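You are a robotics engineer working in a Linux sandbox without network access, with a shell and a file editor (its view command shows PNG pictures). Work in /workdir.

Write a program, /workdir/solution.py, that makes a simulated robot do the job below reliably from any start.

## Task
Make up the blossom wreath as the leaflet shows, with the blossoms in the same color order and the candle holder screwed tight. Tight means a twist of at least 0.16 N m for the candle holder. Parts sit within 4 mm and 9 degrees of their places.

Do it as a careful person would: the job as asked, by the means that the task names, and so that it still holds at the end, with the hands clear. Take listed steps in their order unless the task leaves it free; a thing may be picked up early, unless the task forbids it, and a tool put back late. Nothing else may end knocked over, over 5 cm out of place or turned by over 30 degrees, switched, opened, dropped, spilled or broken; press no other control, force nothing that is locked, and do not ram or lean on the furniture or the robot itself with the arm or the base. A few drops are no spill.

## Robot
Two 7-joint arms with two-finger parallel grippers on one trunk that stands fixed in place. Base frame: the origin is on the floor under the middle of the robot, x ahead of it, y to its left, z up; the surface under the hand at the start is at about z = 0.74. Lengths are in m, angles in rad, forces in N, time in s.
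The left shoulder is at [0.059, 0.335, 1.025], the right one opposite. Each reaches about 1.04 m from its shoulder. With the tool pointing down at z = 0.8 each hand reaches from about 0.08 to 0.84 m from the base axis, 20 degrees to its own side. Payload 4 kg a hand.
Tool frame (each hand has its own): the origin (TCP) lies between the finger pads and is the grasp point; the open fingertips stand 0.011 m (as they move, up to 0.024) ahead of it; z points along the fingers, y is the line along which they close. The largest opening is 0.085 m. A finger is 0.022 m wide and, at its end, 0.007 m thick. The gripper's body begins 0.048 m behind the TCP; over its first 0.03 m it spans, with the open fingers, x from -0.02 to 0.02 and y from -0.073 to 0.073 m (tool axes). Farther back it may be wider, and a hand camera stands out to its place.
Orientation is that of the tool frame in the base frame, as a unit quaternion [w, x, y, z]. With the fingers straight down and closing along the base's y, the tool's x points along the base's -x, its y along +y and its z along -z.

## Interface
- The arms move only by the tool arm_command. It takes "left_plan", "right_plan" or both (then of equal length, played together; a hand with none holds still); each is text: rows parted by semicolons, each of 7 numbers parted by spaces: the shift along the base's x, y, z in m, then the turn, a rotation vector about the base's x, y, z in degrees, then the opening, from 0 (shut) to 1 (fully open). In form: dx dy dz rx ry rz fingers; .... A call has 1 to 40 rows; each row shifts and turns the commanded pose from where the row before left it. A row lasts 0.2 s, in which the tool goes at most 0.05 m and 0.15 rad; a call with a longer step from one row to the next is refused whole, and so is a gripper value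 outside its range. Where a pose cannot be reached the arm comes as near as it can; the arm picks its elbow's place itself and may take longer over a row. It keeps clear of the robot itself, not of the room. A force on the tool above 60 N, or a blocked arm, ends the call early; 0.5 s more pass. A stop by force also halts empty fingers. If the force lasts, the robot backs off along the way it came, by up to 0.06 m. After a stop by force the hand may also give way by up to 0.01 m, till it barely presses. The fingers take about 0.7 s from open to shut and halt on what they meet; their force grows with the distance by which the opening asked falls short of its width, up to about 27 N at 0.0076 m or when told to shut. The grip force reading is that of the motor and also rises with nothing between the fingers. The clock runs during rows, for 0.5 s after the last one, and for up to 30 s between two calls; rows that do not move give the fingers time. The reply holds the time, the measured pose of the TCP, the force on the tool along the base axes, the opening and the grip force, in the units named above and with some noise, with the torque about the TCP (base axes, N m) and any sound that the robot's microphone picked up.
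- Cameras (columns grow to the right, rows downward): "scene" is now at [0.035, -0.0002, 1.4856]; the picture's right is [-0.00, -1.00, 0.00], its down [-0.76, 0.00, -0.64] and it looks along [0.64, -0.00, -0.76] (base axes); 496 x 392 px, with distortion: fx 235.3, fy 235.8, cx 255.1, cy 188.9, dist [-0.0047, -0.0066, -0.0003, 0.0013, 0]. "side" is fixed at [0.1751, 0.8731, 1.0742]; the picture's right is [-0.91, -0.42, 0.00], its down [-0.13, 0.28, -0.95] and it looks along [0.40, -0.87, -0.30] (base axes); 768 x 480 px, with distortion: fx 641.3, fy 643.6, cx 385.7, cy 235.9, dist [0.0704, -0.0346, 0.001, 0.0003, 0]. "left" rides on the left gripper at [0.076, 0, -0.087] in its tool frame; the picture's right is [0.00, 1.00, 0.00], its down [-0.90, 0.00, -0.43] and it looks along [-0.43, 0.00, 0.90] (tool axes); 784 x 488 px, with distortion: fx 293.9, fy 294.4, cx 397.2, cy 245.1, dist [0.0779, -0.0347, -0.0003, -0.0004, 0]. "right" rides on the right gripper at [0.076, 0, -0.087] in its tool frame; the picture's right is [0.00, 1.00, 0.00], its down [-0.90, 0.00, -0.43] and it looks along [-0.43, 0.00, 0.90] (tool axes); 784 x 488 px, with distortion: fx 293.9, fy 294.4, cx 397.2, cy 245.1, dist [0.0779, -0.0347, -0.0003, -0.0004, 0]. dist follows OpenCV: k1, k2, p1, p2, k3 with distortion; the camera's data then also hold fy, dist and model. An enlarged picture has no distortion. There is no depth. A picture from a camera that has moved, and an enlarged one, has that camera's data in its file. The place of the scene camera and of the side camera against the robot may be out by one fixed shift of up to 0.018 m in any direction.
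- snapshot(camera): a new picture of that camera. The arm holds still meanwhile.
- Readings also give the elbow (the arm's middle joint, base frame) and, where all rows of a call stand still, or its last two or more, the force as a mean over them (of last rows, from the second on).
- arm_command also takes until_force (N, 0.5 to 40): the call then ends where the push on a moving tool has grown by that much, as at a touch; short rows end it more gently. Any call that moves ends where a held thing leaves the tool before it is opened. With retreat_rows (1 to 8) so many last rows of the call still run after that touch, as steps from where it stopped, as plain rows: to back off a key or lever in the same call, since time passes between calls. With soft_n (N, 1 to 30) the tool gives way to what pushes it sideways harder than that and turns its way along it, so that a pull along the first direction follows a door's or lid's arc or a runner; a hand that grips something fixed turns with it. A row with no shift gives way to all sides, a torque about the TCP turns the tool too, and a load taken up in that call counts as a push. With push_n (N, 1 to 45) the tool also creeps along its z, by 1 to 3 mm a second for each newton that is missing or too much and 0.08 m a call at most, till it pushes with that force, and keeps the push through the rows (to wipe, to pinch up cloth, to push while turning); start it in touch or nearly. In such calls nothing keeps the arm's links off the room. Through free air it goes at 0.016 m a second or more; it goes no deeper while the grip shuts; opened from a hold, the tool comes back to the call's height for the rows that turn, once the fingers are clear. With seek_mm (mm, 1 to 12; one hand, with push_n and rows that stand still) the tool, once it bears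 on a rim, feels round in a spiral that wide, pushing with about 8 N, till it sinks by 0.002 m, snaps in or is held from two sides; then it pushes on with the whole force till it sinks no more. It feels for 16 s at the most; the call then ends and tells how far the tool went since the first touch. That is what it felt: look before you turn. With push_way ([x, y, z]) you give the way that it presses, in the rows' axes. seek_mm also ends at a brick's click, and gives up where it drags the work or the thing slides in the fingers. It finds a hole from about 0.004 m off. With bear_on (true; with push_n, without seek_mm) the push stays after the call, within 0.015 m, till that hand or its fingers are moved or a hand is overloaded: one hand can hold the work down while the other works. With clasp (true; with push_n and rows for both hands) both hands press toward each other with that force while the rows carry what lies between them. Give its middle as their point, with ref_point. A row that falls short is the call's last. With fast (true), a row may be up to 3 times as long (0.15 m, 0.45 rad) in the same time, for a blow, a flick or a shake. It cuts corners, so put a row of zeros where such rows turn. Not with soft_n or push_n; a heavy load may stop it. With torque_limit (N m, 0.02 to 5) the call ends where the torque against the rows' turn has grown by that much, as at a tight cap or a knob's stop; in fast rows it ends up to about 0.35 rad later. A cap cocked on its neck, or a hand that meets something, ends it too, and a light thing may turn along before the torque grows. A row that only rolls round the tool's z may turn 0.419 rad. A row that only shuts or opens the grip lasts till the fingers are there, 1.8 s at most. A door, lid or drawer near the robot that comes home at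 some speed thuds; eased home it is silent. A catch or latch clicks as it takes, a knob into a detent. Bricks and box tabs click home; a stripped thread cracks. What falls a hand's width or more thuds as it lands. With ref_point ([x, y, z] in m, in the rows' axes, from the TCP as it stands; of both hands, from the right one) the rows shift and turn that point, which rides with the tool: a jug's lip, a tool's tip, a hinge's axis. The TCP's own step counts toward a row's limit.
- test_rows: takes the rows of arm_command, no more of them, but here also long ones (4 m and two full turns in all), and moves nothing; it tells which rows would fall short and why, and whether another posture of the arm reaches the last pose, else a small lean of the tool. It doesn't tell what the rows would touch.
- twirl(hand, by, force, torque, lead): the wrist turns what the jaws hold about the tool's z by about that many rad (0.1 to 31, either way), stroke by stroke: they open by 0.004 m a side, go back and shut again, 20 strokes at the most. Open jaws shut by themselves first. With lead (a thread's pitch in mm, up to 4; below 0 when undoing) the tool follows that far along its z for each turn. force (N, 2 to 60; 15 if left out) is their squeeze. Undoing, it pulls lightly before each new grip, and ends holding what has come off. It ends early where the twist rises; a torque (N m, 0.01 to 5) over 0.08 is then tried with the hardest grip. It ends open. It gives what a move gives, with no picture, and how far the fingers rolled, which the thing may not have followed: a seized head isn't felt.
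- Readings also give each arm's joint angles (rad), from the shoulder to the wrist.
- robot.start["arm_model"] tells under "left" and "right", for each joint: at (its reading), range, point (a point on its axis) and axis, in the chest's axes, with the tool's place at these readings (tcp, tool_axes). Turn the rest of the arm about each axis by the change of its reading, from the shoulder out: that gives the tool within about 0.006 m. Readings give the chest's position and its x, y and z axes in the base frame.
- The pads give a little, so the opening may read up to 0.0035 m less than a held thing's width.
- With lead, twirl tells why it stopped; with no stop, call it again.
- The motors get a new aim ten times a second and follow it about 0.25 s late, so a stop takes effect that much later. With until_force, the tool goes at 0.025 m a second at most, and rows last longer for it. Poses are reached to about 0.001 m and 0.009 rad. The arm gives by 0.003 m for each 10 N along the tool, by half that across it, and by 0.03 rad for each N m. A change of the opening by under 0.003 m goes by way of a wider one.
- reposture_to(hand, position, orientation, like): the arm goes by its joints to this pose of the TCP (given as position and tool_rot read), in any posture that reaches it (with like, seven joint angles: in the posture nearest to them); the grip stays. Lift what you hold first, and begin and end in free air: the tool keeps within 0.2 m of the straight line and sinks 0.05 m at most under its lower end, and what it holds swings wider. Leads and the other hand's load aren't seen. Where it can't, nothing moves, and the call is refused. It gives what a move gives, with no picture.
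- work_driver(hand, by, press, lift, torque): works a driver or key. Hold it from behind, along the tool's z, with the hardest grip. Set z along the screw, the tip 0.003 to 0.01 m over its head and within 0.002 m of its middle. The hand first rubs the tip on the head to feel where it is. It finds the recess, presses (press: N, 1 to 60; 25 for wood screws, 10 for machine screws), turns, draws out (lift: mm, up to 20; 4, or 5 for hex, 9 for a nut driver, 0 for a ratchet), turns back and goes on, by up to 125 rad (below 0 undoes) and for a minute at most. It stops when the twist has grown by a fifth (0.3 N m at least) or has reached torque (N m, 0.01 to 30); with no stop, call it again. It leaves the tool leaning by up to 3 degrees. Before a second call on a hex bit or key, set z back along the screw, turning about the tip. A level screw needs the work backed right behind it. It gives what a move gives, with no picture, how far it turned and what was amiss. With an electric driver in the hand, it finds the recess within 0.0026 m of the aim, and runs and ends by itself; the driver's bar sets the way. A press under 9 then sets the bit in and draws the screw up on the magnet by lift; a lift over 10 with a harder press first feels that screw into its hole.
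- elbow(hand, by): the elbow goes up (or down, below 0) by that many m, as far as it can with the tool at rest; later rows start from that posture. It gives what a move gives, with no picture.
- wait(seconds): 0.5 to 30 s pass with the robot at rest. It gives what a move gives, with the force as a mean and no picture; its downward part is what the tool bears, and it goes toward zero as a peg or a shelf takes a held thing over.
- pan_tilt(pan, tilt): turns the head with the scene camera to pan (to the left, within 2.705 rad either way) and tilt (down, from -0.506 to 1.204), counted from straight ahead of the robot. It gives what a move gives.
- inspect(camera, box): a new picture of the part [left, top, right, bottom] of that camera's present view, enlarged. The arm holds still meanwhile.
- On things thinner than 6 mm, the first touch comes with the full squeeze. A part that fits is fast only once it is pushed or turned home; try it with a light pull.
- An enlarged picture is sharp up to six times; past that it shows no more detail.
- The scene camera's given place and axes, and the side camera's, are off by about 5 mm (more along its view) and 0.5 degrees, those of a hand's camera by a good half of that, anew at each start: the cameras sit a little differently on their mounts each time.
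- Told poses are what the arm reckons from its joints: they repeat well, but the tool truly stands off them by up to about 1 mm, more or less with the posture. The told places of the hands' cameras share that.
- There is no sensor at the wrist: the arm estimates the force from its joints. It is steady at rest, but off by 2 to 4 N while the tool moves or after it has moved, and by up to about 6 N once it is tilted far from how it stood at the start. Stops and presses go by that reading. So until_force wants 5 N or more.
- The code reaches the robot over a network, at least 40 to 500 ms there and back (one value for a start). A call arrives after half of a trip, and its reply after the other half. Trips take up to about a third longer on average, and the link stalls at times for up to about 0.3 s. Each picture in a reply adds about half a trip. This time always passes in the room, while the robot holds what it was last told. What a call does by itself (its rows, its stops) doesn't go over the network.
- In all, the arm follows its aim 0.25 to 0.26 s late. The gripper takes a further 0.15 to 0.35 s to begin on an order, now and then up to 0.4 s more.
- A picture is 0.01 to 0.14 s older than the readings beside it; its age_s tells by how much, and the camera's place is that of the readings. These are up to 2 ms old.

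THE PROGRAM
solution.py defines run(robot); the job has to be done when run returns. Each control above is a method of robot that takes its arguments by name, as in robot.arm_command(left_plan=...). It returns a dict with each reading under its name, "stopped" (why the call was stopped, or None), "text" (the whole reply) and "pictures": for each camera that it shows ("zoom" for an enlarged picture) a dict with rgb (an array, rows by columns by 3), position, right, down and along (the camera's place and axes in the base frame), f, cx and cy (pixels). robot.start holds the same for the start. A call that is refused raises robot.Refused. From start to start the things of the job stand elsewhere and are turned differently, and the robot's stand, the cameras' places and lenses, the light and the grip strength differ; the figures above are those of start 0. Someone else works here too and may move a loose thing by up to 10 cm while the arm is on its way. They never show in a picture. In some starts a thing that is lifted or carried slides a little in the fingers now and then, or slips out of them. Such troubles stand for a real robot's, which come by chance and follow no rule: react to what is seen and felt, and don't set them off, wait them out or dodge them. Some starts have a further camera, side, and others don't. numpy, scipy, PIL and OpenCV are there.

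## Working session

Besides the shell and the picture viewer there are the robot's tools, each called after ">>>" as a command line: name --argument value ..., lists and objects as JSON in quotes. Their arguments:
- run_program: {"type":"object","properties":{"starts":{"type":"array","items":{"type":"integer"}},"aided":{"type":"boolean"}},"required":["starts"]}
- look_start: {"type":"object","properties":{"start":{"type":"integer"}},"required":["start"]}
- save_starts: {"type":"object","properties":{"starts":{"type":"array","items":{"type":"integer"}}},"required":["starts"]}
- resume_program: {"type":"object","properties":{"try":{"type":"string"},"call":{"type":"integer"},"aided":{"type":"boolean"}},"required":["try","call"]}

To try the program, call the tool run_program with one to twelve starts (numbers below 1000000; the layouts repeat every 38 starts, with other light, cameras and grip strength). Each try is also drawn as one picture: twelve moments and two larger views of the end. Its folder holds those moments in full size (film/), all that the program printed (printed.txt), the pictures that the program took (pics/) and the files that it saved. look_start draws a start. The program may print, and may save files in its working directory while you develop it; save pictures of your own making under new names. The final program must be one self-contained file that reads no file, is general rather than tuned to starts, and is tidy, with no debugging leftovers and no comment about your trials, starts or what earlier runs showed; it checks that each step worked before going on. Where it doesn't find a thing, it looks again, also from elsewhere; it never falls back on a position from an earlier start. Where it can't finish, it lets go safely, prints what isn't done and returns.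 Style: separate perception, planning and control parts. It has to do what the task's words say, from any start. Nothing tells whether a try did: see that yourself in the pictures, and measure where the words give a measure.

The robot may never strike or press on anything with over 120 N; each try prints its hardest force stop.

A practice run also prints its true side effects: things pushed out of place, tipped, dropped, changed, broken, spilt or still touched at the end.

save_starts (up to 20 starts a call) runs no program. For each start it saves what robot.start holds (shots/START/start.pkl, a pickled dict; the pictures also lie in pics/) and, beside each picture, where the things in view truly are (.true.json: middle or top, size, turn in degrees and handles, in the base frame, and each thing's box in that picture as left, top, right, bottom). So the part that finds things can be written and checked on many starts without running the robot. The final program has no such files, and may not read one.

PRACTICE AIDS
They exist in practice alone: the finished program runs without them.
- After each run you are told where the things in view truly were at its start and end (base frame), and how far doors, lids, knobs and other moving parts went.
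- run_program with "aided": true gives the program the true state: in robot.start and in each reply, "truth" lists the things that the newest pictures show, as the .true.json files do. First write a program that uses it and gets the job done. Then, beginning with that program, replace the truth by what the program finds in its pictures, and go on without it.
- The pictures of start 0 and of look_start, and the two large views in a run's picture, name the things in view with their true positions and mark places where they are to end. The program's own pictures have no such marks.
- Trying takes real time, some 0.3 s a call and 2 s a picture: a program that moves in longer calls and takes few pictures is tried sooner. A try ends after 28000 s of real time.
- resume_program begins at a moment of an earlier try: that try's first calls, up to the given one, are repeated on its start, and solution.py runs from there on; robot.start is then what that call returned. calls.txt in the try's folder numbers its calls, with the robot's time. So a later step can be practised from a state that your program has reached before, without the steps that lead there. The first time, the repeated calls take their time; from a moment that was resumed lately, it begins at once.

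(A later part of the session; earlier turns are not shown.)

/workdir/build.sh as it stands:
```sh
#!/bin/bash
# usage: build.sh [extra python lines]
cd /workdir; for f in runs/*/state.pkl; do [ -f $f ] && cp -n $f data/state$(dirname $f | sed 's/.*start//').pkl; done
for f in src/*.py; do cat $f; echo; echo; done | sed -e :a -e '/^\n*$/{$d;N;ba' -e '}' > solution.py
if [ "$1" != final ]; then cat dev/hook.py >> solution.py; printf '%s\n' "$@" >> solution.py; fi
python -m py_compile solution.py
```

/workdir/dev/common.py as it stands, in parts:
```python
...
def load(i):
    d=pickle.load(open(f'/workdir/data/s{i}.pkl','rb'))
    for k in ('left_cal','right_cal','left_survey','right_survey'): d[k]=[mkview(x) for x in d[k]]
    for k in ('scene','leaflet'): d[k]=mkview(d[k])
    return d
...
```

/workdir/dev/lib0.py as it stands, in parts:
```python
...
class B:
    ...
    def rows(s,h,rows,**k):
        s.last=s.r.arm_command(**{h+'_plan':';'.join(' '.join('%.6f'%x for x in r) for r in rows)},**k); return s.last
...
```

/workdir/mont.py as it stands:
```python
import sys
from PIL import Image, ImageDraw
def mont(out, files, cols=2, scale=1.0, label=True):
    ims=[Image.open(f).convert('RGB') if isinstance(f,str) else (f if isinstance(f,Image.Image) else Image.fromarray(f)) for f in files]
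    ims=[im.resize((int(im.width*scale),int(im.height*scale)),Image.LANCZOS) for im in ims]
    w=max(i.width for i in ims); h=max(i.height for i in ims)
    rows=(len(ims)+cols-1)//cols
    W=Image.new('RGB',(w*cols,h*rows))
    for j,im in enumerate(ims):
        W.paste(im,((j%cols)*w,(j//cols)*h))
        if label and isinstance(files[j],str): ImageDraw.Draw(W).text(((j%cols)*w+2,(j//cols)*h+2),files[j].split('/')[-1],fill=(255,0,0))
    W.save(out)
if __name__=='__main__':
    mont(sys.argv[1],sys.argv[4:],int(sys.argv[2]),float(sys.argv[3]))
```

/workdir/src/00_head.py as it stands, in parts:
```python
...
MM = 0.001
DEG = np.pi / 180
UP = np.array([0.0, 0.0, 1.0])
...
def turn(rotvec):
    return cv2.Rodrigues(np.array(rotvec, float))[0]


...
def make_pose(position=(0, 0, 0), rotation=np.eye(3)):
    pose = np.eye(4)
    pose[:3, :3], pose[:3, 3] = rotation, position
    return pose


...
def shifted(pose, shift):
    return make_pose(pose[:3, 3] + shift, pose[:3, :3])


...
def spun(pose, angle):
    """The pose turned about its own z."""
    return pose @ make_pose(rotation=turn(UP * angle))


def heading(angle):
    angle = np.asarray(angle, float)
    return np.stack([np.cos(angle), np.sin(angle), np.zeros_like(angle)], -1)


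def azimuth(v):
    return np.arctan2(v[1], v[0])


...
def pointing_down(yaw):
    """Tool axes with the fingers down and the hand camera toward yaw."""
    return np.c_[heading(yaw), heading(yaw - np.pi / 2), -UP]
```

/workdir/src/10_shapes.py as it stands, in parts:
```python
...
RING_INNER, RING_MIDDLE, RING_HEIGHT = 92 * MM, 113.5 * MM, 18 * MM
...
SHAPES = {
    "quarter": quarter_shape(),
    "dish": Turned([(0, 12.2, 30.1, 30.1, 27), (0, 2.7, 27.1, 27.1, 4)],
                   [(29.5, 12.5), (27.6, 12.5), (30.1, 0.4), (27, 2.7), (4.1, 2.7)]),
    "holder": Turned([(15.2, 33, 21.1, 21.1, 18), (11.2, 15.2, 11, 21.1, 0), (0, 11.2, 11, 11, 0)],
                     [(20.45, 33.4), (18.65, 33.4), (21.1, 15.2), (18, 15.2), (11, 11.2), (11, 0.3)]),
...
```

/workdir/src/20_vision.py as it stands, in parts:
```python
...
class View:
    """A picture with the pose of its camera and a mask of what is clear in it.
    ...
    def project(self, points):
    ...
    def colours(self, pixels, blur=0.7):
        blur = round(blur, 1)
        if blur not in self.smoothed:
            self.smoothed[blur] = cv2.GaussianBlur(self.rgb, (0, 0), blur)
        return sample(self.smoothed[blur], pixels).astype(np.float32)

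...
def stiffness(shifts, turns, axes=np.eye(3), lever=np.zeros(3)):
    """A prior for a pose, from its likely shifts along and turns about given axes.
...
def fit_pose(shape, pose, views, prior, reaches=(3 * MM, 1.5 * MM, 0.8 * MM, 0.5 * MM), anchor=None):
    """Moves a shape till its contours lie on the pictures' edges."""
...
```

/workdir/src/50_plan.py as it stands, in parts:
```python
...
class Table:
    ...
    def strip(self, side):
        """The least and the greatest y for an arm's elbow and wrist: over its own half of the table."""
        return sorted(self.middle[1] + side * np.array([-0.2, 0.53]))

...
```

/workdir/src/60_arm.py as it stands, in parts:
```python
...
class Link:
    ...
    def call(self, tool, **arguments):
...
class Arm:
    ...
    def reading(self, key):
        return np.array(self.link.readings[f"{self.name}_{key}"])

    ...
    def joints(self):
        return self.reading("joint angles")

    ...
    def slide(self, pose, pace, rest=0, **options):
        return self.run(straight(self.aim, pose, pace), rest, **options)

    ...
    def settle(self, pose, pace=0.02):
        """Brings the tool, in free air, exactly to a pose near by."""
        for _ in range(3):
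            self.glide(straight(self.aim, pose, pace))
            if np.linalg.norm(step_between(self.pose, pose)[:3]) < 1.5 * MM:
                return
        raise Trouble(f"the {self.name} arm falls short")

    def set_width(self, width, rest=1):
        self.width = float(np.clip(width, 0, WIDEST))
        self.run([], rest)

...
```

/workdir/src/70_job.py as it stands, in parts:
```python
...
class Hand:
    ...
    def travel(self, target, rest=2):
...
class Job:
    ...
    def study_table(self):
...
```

>>> resume_program --try "010_start4" --call 150 --aided true

```text
start 4: the program ran to its end; ended at 416 s after 92 calls; force stops 0; side effects: none; picture: runs/015_start4/film.png
truly, at the start (base frame, m): wreath base middle [0.465, -0.05, 0.764], turned -90.0 degrees; ring quarter middle [0.338, 0.275, 0.757], turned 0.0 degrees; ring quarter middle [0.414, 0.275, 0.757], turned 0.0 degrees; ring quarter middle [0.49, 0.275, 0.757], turned 0.0 degrees; ring quarter middle [0.566, 0.275, 0.757], turned 0.0 degrees; blossom pick middle [0.286, -0.123, 0.77], turned -174.0 degrees; leaf pick middle [0.31, -0.358, 0.767], turned 34.0 degrees; blossom pick middle [0.43, -0.504, 0.762], turned -104.0 degrees; blossom pick middle [0.527, -0.521, 0.762], turned -34.0 degrees; leaf pick middle [0.413, -0.254, 0.769], turned 26.0 degrees; blossom pick middle [0.49, -0.255, 0.772], turned 55.0 degrees; blossom pick middle [0.49, -0.34, 0.772], turned 84.0 degrees; leaf pick middle [0.569, -0.252, 0.769], turned 113.0 degrees; blossom pick middle [0.305, -0.508, 0.762], turned -115.0 degrees; blossom pick middle [0.49, -0.425, 0.772], turned 171.0 degrees; leaf pick middle [0.567, -0.341, 0.769], turned -160.0 degrees
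truly, at the end (base frame, m): wreath base middle [0.465, -0.05, 0.764], turned -140.0 degrees; ring quarter middle [0.475, 0.05, 0.771], turned 84.0 degrees; ring quarter middle [0.366, -0.04, 0.771], turned 174.0 degrees; ring quarter middle [0.455, -0.149, 0.771], turned -96.0 degrees; ring quarter middle [0.564, -0.06, 0.771], turned -5.0 degrees; blossom pick middle [0.286, -0.123, 0.77], turned -174.0 degrees; leaf pick middle [0.31, -0.358, 0.767], turned 34.0 degrees; blossom pick middle [0.43, -0.504, 0.762], turned -104.0 degrees; blossom pick middle [0.527, -0.521, 0.762], turned -34.0 degrees; leaf pick middle [0.413, -0.254, 0.769], turned 26.0 degrees; blossom pick middle [0.49, -0.255, 0.772], turned 55.0 degrees; blossom pick middle [0.49, -0.34, 0.772], turned 84.0 degrees; leaf pick middle [0.569, -0.252, 0.769], turned 113.0 degrees; blossom pick middle [0.305, -0.508, 0.762], turned -115.0 degrees; blossom pick middle [0.49, -0.425, 0.772], turned 171.0 degrees; leaf pick middle [0.567, -0.341, 0.769], turned -160.0 degrees
['stopped', 'text', 'clock', 'chest position', 'chest axes', 'head pan, tilt', 'truth', 'pictures']
```

```bash
cd /workdir && cat > dev/t2.py <<'E'
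exec(open('dev/common.py').read())
S=pickle.load(open(sys.argv[1]+'/seq.pkl','rb')); st=pickle.load(open('data/state4.pkl','rb')); base=st[0]; mount=st[6][0][0]
pose=make_pose([0.4655,-0.0503,0.7651]); rows=[]
for k,(p,q) in enumerate(S):
    T=make_pose(q['left_position'],Rotation.from_quat(np.roll(q['left_tool_rot'],-1)).as_matrix())
    v=View(p,T@mount); f=fit_pose(SHAPES['holder'],pose,[v],stiffness((2*MM,2*MM,MM),(1e-4,1e-4,0.05))); pose=f.pose
    a=azimuth(T[:3,0])+np.linspace(-60,60,1200)*DEG
    pts=pose[:3,3]+np.linspace(17.6,21.6,16)[:,None,None]*MM*heading(a)+33.3*MM*UP
    im=v.colours(v.project(pts)); rows.append(np.clip(im/im.mean()*90,0,255).astype(np.uint8))
print([ (q['left_ft_torque'][2]) for p,q in S]); print([round(q['left_contact_force'][2],1) for p,q in S]); print([round(q['left_opening']*1e3,1) for p,q in S])
mont('v/a.png',[np.vstack(rows)],1)
E
python dev/t2.py runs/015_start4
```

```text
[-0.05, 0.06, 0.15, -0.06, -0.03, -0.04, -0.02, 0.13, 0.07, -0.18, 0.13, 0.05, 0.16, 0.02, 0.11, 0.07, 0.22, 0.0, -0.01, 0.0, -0.03, 0.1, 0.17, 0.19, 0.13, 0.17, -0.01, 0.25, 0.19, 0.15, 0.11, 0.22, 0.19, 0.15, 0.31, 0.04, 0.13, 0.21, 0.18, 0.09, 0.12, 0.23, 0.27, 0.14]
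[-0.1, 0.2, -0.2, -0.1, -1.0, 0.4, -0.9, -0.4, 0.4, -0.4, 0.3, 0.1, 0.5, 0.4, 0.3, -0.7, 0.5, -0.1, 0.2, -0.2, -2.3, -0.2, -1.3, 0.4, -0.6, 0.2, 0.7, -0.2, 0.4, 0.1, -1.5, -0.7, 0.1, -1.0, 0.2, 0.1, 0.0, 0.2, 1.6, -0.5, 0.0, -0.4, -2.1, -2.0]
[40.4, 40.4, 40.4, 40.4, 40.4, 40.4, 40.4, 40.4, 40.4, 40.4, 40.4, 40.4, 40.4, 40.4, 40.4, 40.4, 40.4, 40.4, 40.4, 40.4, 40.4, 40.4, 40.4, 40.4, 40.4, 40.4, 40.4, 40.4, 40.4, 40.8, 40.8, 40.8, 40.8, 40.8, 40.8, 40.8, 40.8, 40.8, 40.8, 40.8, 40.8, 40.8, 40.8, 40.8]
```

View /workdir/v/a.png

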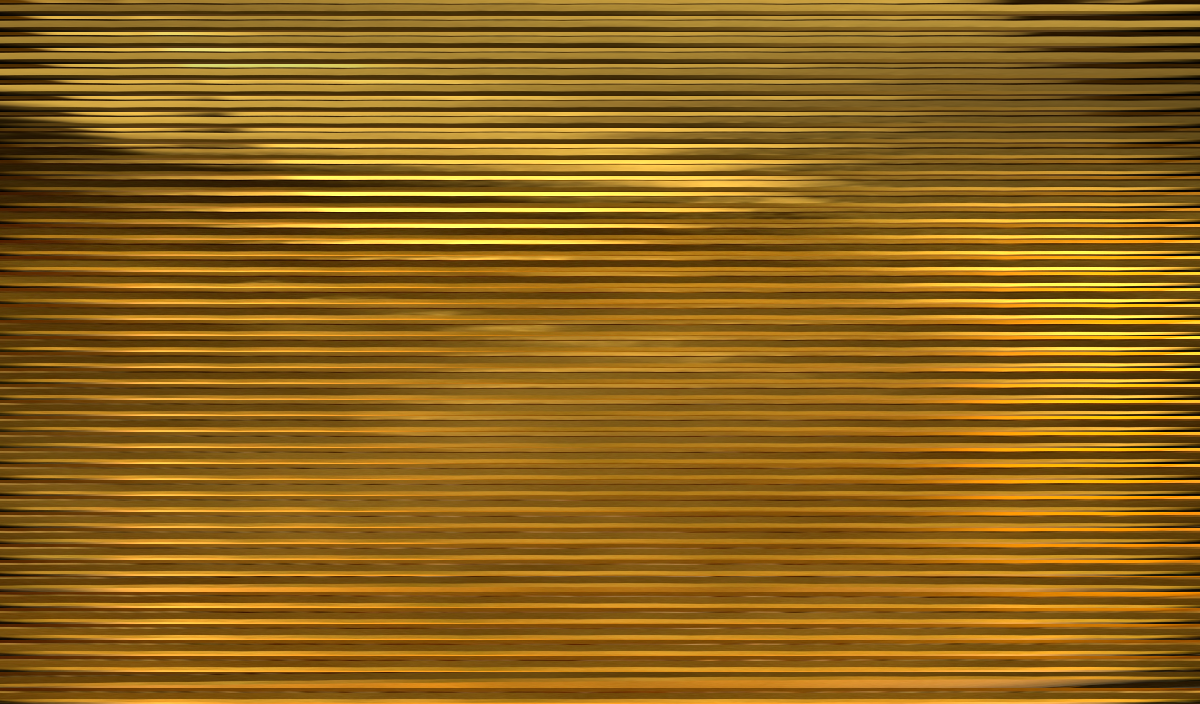

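```bash
cd /workdir && ./build.sh "$(cat <<'E'
def run(robot):
    job=Job(robot); job.study_table(); L,R=job.hands; T=job.table; a=L.arm; b=R.arm
    a.width=0.03
    tip=T.base[:3,3]+[0,-0.124,RING_HEIGHT]; rot=turn([40*DEG,0,0])@pointing_down(np.pi)
    P=make_pose(tip-rot@[0,0,0.024]+0.005*UP,rot); b.width=0.0
    R.travel(shifted(P,0.05*UP)); b.settle(shifted(P,0.006*UP)); b.slide(shifted(P,-0.01*UP),2.5*MM,until_force=8)
    print('touch',(b.pose[:3,3]-P[:3,3])*1000); b.slide(shifted(b.aim,-0.004*UP),2*MM,rest=2); print(b.force)
    def ex(r): return [l for l in r['text'].split('\n') if not _re.match(r'(left_|right_|clock|chest|head|left joints|right joints|truth)', l) and l.strip()]
    for k in range(3):
        r=a.link.call('twirl',hand='left',by=31,force=15,torque=0.25,lead=1.0); print(r['clock'],ex(r),r['right_contact_force'])
        if r['stopped']: break
    print({k:v for k,v in r.items() if k in('fingers rolled','strokes','stopped')})
    a.aim=a.pose; a.width=0.055
    def turns(n,d,tag):
        o=[]
        for k in range(n):
            a.run([spun(a.aim,d*DEG)]); o.append(a.reading('ft_torque')[2]); e=ex(a.link.readings)
            if e: print(e)
        print(tag,'mean %.2f'%np.mean(o),' '.join('%.1f'%x for x in o))
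    a.run([spun(a.aim,-0.3*k) for k in range(1,int((a.joints[6]+2.7)/0.3))])
    turns(10,2,'open'); a.set_width(0,2); turns(20,3,'full'); a.set_width(0.037,2); print(a.reading('gripper_force')); turns(15,3,'half')
    a.set_width(0,2); turns(15,3,'full'); turns(20,-3,'back'); turns(30,3,'again'); a.set_width(0.055,2); turns(10,2,'open')
E
)"
```

```text
(no output)
```

>>> resume_program --try "010_start4" --call 149 --aided true

```text
start 4: the program crashed; ended at 285 s after 0 calls; force stops 0; side effects: wreath socket is still touched; picture: runs/016_start4/film.png
truly, at the start (base frame, m): wreath base middle [0.465, -0.05, 0.764], turned -90.0 degrees; ring quarter middle [0.338, 0.275, 0.757], turned 0.0 degrees; ring quarter middle [0.414, 0.275, 0.757], turned 0.0 degrees; ring quarter middle [0.49, 0.275, 0.757], turned 0.0 degrees; ring quarter middle [0.566, 0.275, 0.757], turned 0.0 degrees; blossom pick middle [0.286, -0.123, 0.77], turned -174.0 degrees; leaf pick middle [0.31, -0.358, 0.767], turned 34.0 degrees; blossom pick middle [0.43, -0.504, 0.762], turned -104.0 degrees; blossom pick middle [0.527, -0.521, 0.762], turned -34.0 degrees; leaf pick middle [0.413, -0.254, 0.769], turned 26.0 degrees; blossom pick middle [0.49, -0.255, 0.772], turned 55.0 degrees; blossom pick middle [0.49, -0.34, 0.772], turned 84.0 degrees; leaf pick middle [0.569, -0.252, 0.769], turned 113.0 degrees; blossom pick middle [0.305, -0.508, 0.762], turned -115.0 degrees; blossom pick middle [0.49, -0.425, 0.772], turned 171.0 degrees; leaf pick middle [0.567, -0.341, 0.769], turned -160.0 degrees
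truly, at the end (base frame, m): wreath base middle [0.465, -0.05, 0.764], turned -90.0 degrees; ring quarter middle [0.394, 0.021, 0.771], turned 135.0 degrees; ring quarter middle [0.394, -0.121, 0.771], turned -135.0 degrees; ring quarter middle [0.535, -0.121, 0.771], turned -45.0 degrees; ring quarter middle [0.535, 0.02, 0.771], turned 45.0 degrees; blossom pick middle [0.286, -0.123, 0.77], turned -174.0 degrees; leaf pick middle [0.31, -0.358, 0.767], turned 34.0 degrees; blossom pick middle [0.43, -0.504, 0.762], turned -104.0 degrees; blossom pick middle [0.527, -0.521, 0.762], turned -34.0 degrees; leaf pick middle [0.413, -0.254, 0.769], turned 26.0 degrees; blossom pick middle [0.49, -0.255, 0.772], turned 55.0 degrees; blossom pick middle [0.49, -0.34, 0.772], turned 84.0 degrees; leaf pick middle [0.569, -0.252, 0.769], turned 113.0 degrees; blossom pick middle [0.305, -0.508, 0.762], turned -115.0 degrees; blossom pick middle [0.49, -0.425, 0.772], turned 171.0 degrees; leaf pick middle [0.567, -0.341, 0.769], turned -160.0 degrees
Traceback (most recent call last):
  File "solution.py", line 1830, in run
    job=Job(robot); job.study_table(); L,R=job.hands; T=job.table; a=L.arm; b=R.arm
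  File "solution.py", line 1725, in __init__
    self.table = Table(find_base([View(p, told_pose(p)) for p in pictures], 0.76).pose)
                       ~~~~~~~~~^^^^^^^^^^^^^^^^^^^^^^^^^^^^^^^^^^^^^^^^^^^^^^^^^
  File "solution.py", line 623, in find_base
    rough = best_of(best_shift(BASE_RIM, make_pose(tile), views, shifts, 7 * MM) for tile in tiles)
  File "solution.py", line 1798, in best_of
    f = _best_of(fits); _fits.append(f); return f
  File "solution.py", line 607, in best_of
    return max(fits, key=lambda fit: fit.support)
  File "solution.py", line 623, in <genexpr>
    rough = best_of(best_shift(BASE_RIM, make_pose(tile), views, shifts, 7 * MM) for tile in tiles)
                    ~~~~~~~~~~^^^^^^^^^^^^^^^^^^^^^^^^^^^^^^^^^^^^^^^^^^^^^^^^^^
  File "solution.py", line 587, in best_shift
    scores = pose_scores(shape, pose, poses, views, coarseness)
  File "solution.py", line 572, in pose_scores
    total, count = np.sum([edge_scores(view, shape, reference, poses, coarseness) for view in views], 0)
    ^^^^^^^^^^^^
TypeError: cannot unpack non-iterable numpy.float64 object
```

```bash
cd /workdir && cat >> dev/hook.py <<'E'
_init = Job.__init__
def _resumable(self, robot):
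    if 'left' not in robot.start.get('pictures', {}):
        s = _pk.load(open(f'/workdir/shots/{_S}/start.pkl', 'rb')); robot.start['pictures'] = s['pictures']; robot.start['arm_model'] = s['arm_model']
    _init(self, robot)
Job.__init__ = _resumable
E
sed -n '/^def run(robot):/,$p' solution.py | awk '/^def run/{n++} n==2' > dev/exp_pin.py; ./build.sh "$(cat dev/exp_pin.py)"
```

```text
(no output)
```

>>> resume_program --try "010_start4" --call 149 --aided true

```text
start 4: the program ran to its end; ended at 509 s after 131 calls; force stops 0; side effects: wreath quarter is still touched; wreath quarter is still touched; picture: runs/017_start4/film.png
truly, at the start (base frame, m): wreath base middle [0.465, -0.05, 0.764], turned -90.0 degrees; ring quarter middle [0.338, 0.275, 0.757], turned 0.0 degrees; ring quarter middle [0.414, 0.275, 0.757], turned 0.0 degrees; ring quarter middle [0.49, 0.275, 0.757], turned 0.0 degrees; ring quarter middle [0.566, 0.275, 0.757], turned 0.0 degrees; blossom pick middle [0.286, -0.123, 0.77], turned -174.0 degrees; leaf pick middle [0.31, -0.358, 0.767], turned 34.0 degrees; blossom pick middle [0.43, -0.504, 0.762], turned -104.0 degrees; blossom pick middle [0.527, -0.521, 0.762], turned -34.0 degrees; leaf pick middle [0.413, -0.254, 0.769], turned 26.0 degrees; blossom pick middle [0.49, -0.255, 0.772], turned 55.0 degrees; blossom pick middle [0.49, -0.34, 0.772], turned 84.0 degrees; leaf pick middle [0.569, -0.252, 0.769], turned 113.0 degrees; blossom pick middle [0.305, -0.508, 0.762], turned -115.0 degrees; blossom pick middle [0.49, -0.425, 0.772], turned 171.0 degrees; leaf pick middle [0.567, -0.341, 0.769], turned -160.0 degrees
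truly, at the end (base frame, m): wreath base middle [0.466, -0.05, 0.764], turned -90.0 degrees; ring quarter middle [0.396, 0.021, 0.771], turned 135.0 degrees; ring quarter middle [0.395, -0.12, 0.771], turned -135.0 degrees; ring quarter middle [0.536, -0.121, 0.771], turned -46.0 degrees; ring quarter middle [0.537, 0.02, 0.771], turned 45.0 degrees; blossom pick middle [0.286, -0.123, 0.77], turned -174.0 degrees; leaf pick middle [0.31, -0.358, 0.767], turned 34.0 degrees; blossom pick middle [0.43, -0.504, 0.762], turned -104.0 degrees; leaf pick middle [0.413, -0.254, 0.769], turned 26.0 degrees; blossom pick middle [0.49, -0.255, 0.772], turned 55.0 degrees; leaf pick middle [0.569, -0.252, 0.769], turned 113.0 degrees; blossom pick middle [0.305, -0.508, 0.762], turned -115.0 degrees; blossom pick middle [0.49, -0.425, 0.772], turned 171.0 degrees; leaf pick middle [0.567, -0.341, 0.769], turned -160.0 degrees; blossom pick middle [0.41, -0.34, 0.772], turned -131.0 degrees; lamp collar middle [0.467, -0.051, 0.768], turned -90.0 degrees
touch [-0.01993543  0.1420802  -2.3856195 ]
[ 0.2 -1.1  9.4]
364.3 ['fingers rolled: 16.232', 'strokes: 6'] [0.8, -0.5, 6.7]
391.4 ['fingers rolled: 2.513', 'strokes: 3', 'stopped: the twist at the wrist rose to the torque asked for'] [2.2, -0.2, 6.1]
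{'stopped': 'the twist at the wrist rose to the torque asked for', 'fingers rolled': 2.513, 'strokes': 3}
open mean 0.08 -0.0 -0.0 0.1 0.0 0.1 0.2 0.1 0.2 0.0 0.1
full mean 0.42 0.3 0.1 0.0 0.4 0.7 0.7 0.6 0.7 0.6 0.4 0.5 0.4 0.2 0.3 0.1 0.1 0.3 0.5 0.7 0.6
15.6
half mean 0.19 0.1 0.4 0.1 0.0 0.2 0.2 -0.2 0.2 0.4 0.3 0.1 0.3 0.2 0.2 0.1
full mean 0.31 0.1 0.0 0.3 0.4 0.5 0.4 0.4 0.4 0.2 0.1 0.1 0.1 0.4 0.6 0.5
back mean -0.22 -0.0 -0.3 -0.4 -0.5 -0.6 -0.4 -0.2 -0.3 -0.1 -0.3 -0.0 -0.0 -0.1 -0.3 -0.1 -0.4 0.0 -0.3 0.1 -0.1
again mean 0.38 0.2 0.2 0.3 0.4 0.3 0.3 0.7 0.7 0.6 0.5 0.6 0.4 0.3 0.2 0.2 0.2 0.3 0.5 0.4 0.6 0.6 0.3 0.4 0.2 0.2 0.3 0.1 0.5 0.5 0.6
open mean 0.05 0.0 0.1 0.1 -0.1 0.1 -0.1 0.1 0.0 0.1 0.1
```

```bash
cd /workdir && sed '/for k in range(3):/,$d' dev/exp_pin.py > dev/exp2.py && cat >> dev/exp2.py <<'E'
    for tq in (0.1,0.1,0.1,0.16,0.25,0.3,0.3,0.4,0.6,1.0):
        r=a.link.call('twirl',hand='left',by=31 if tq<0.2 else 3,force=15,torque=tq,lead=1.0); print(tq,r['clock'],ex(r),r['left_position'])
E
./build.sh "$(cat dev/exp2.py)"
```

```text
(no output)
```

>>> resume_program --try "010_start4" --call 149 --aided true

```text
start 4: the program ran to its end; ended at 513 s after 14 calls; force stops 0; side effects: wreath quarter is still touched; wreath quarter is still touched; picture: runs/018_start4/film.png
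truly, at the start (base frame, m): wreath base middle [0.465, -0.05, 0.764], turned -90.0 degrees; ring quarter middle [0.338, 0.275, 0.757], turned 0.0 degrees; ring quarter middle [0.414, 0.275, 0.757], turned 0.0 degrees; ring quarter middle [0.49, 0.275, 0.757], turned 0.0 degrees; ring quarter middle [0.566, 0.275, 0.757], turned 0.0 degrees; blossom pick middle [0.286, -0.123, 0.77], turned -174.0 degrees; leaf pick middle [0.31, -0.358, 0.767], turned 34.0 degrees; blossom pick middle [0.43, -0.504, 0.762], turned -104.0 degrees; blossom pick middle [0.527, -0.521, 0.762], turned -34.0 degrees; leaf pick middle [0.413, -0.254, 0.769], turned 26.0 degrees; blossom pick middle [0.49, -0.255, 0.772], turned 55.0 degrees; blossom pick middle [0.49, -0.34, 0.772], turned 84.0 degrees; leaf pick middle [0.569, -0.252, 0.769], turned 113.0 degrees; blossom pick middle [0.305, -0.508, 0.762], turned -115.0 degrees; blossom pick middle [0.49, -0.425, 0.772], turned 171.0 degrees; leaf pick middle [0.567, -0.341, 0.769], turned -160.0 degrees
truly, at the end (base frame, m): wreath base middle [0.465, -0.05, 0.764], turned -90.0 degrees; ring quarter middle [0.394, 0.021, 0.771], turned 135.0 degrees; ring quarter middle [0.395, -0.12, 0.771], turned -135.0 degrees; ring quarter middle [0.535, -0.12, 0.771], turned -45.0 degrees; ring quarter middle [0.536, 0.021, 0.771], turned 45.0 degrees; blossom pick middle [0.286, -0.123, 0.77], turned -174.0 degrees; leaf pick middle [0.31, -0.358, 0.767], turned 34.0 degrees; blossom pick middle [0.43, -0.504, 0.762], turned -104.0 degrees; leaf pick middle [0.413, -0.254, 0.769], turned 26.0 degrees; blossom pick middle [0.49, -0.255, 0.772], turned 55.0 degrees; leaf pick middle [0.569, -0.252, 0.769], turned 113.0 degrees; blossom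 pick middle [0.305, -0.508, 0.762], turned -115.0 degrees; blossom pick middle [0.49, -0.425, 0.772], turned 171.0 degrees; leaf pick middle [0.567, -0.341, 0.769], turned -160.0 degrees; blossom pick middle [0.41, -0.34, 0.772], turned -131.0 degrees; lamp collar middle [0.466, -0.05, 0.768], turned -90.0 degrees
touch [-0.41993543  0.5420802  -2.3856195 ]
[-0.2 -1.3  9.2]
0.1 364.7 ['fingers rolled: 16.232', 'strokes: 6'] [0.4651, -0.0499, 0.8055]
0.1 392.2 ['fingers rolled: 2.513', 'strokes: 3', 'stopped: the twist at the wrist rose to the torque asked for'] [0.4651, -0.0502, 0.8065]
0.1 404.7 ['fingers rolled: 0.035', 'strokes: 2', 'stopped: the twist at the wrist rose to the torque asked for'] [0.4659, -0.0499, 0.8075]
0.16 417.1 ['fingers rolled: 0.017', 'strokes: 2', 'stopped: the twist at the wrist rose to the torque asked for'] [0.4658, -0.0499, 0.808]
0.25 429.2 ['fingers rolled: 0.035', 'strokes: 2', 'stopped: the twist at the wrist rose to the torque asked for'] [0.4657, -0.0498, 0.8085]
0.3 441.3 ['fingers rolled: 0.017', 'strokes: 2', 'stopped: the twist at the wrist rose to the torque asked for'] [0.4657, -0.0498, 0.8088]
0.3 454.1 ['fingers rolled: 0.017', 'strokes: 2', 'stopped: the twist at the wrist rose to the torque asked for'] [0.4664, -0.05, 0.8094]
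0.4 467.0 ['fingers rolled: 0.017', 'strokes: 2', 'stopped: the twist at the wrist rose to the torque asked for'] [0.4667, -0.0502, 0.8098]
0.6 494.2 ['fingers rolled: 1.676', 'strokes: 3', 'stopped: the twist at the wrist rose to the torque asked for'] [0.4652, -0.0486, 0.8102]
1.0 512.9 ['fingers rolled: 3.002', 'strokes: 3'] [0.4646, -0.0497, 0.8115]
```

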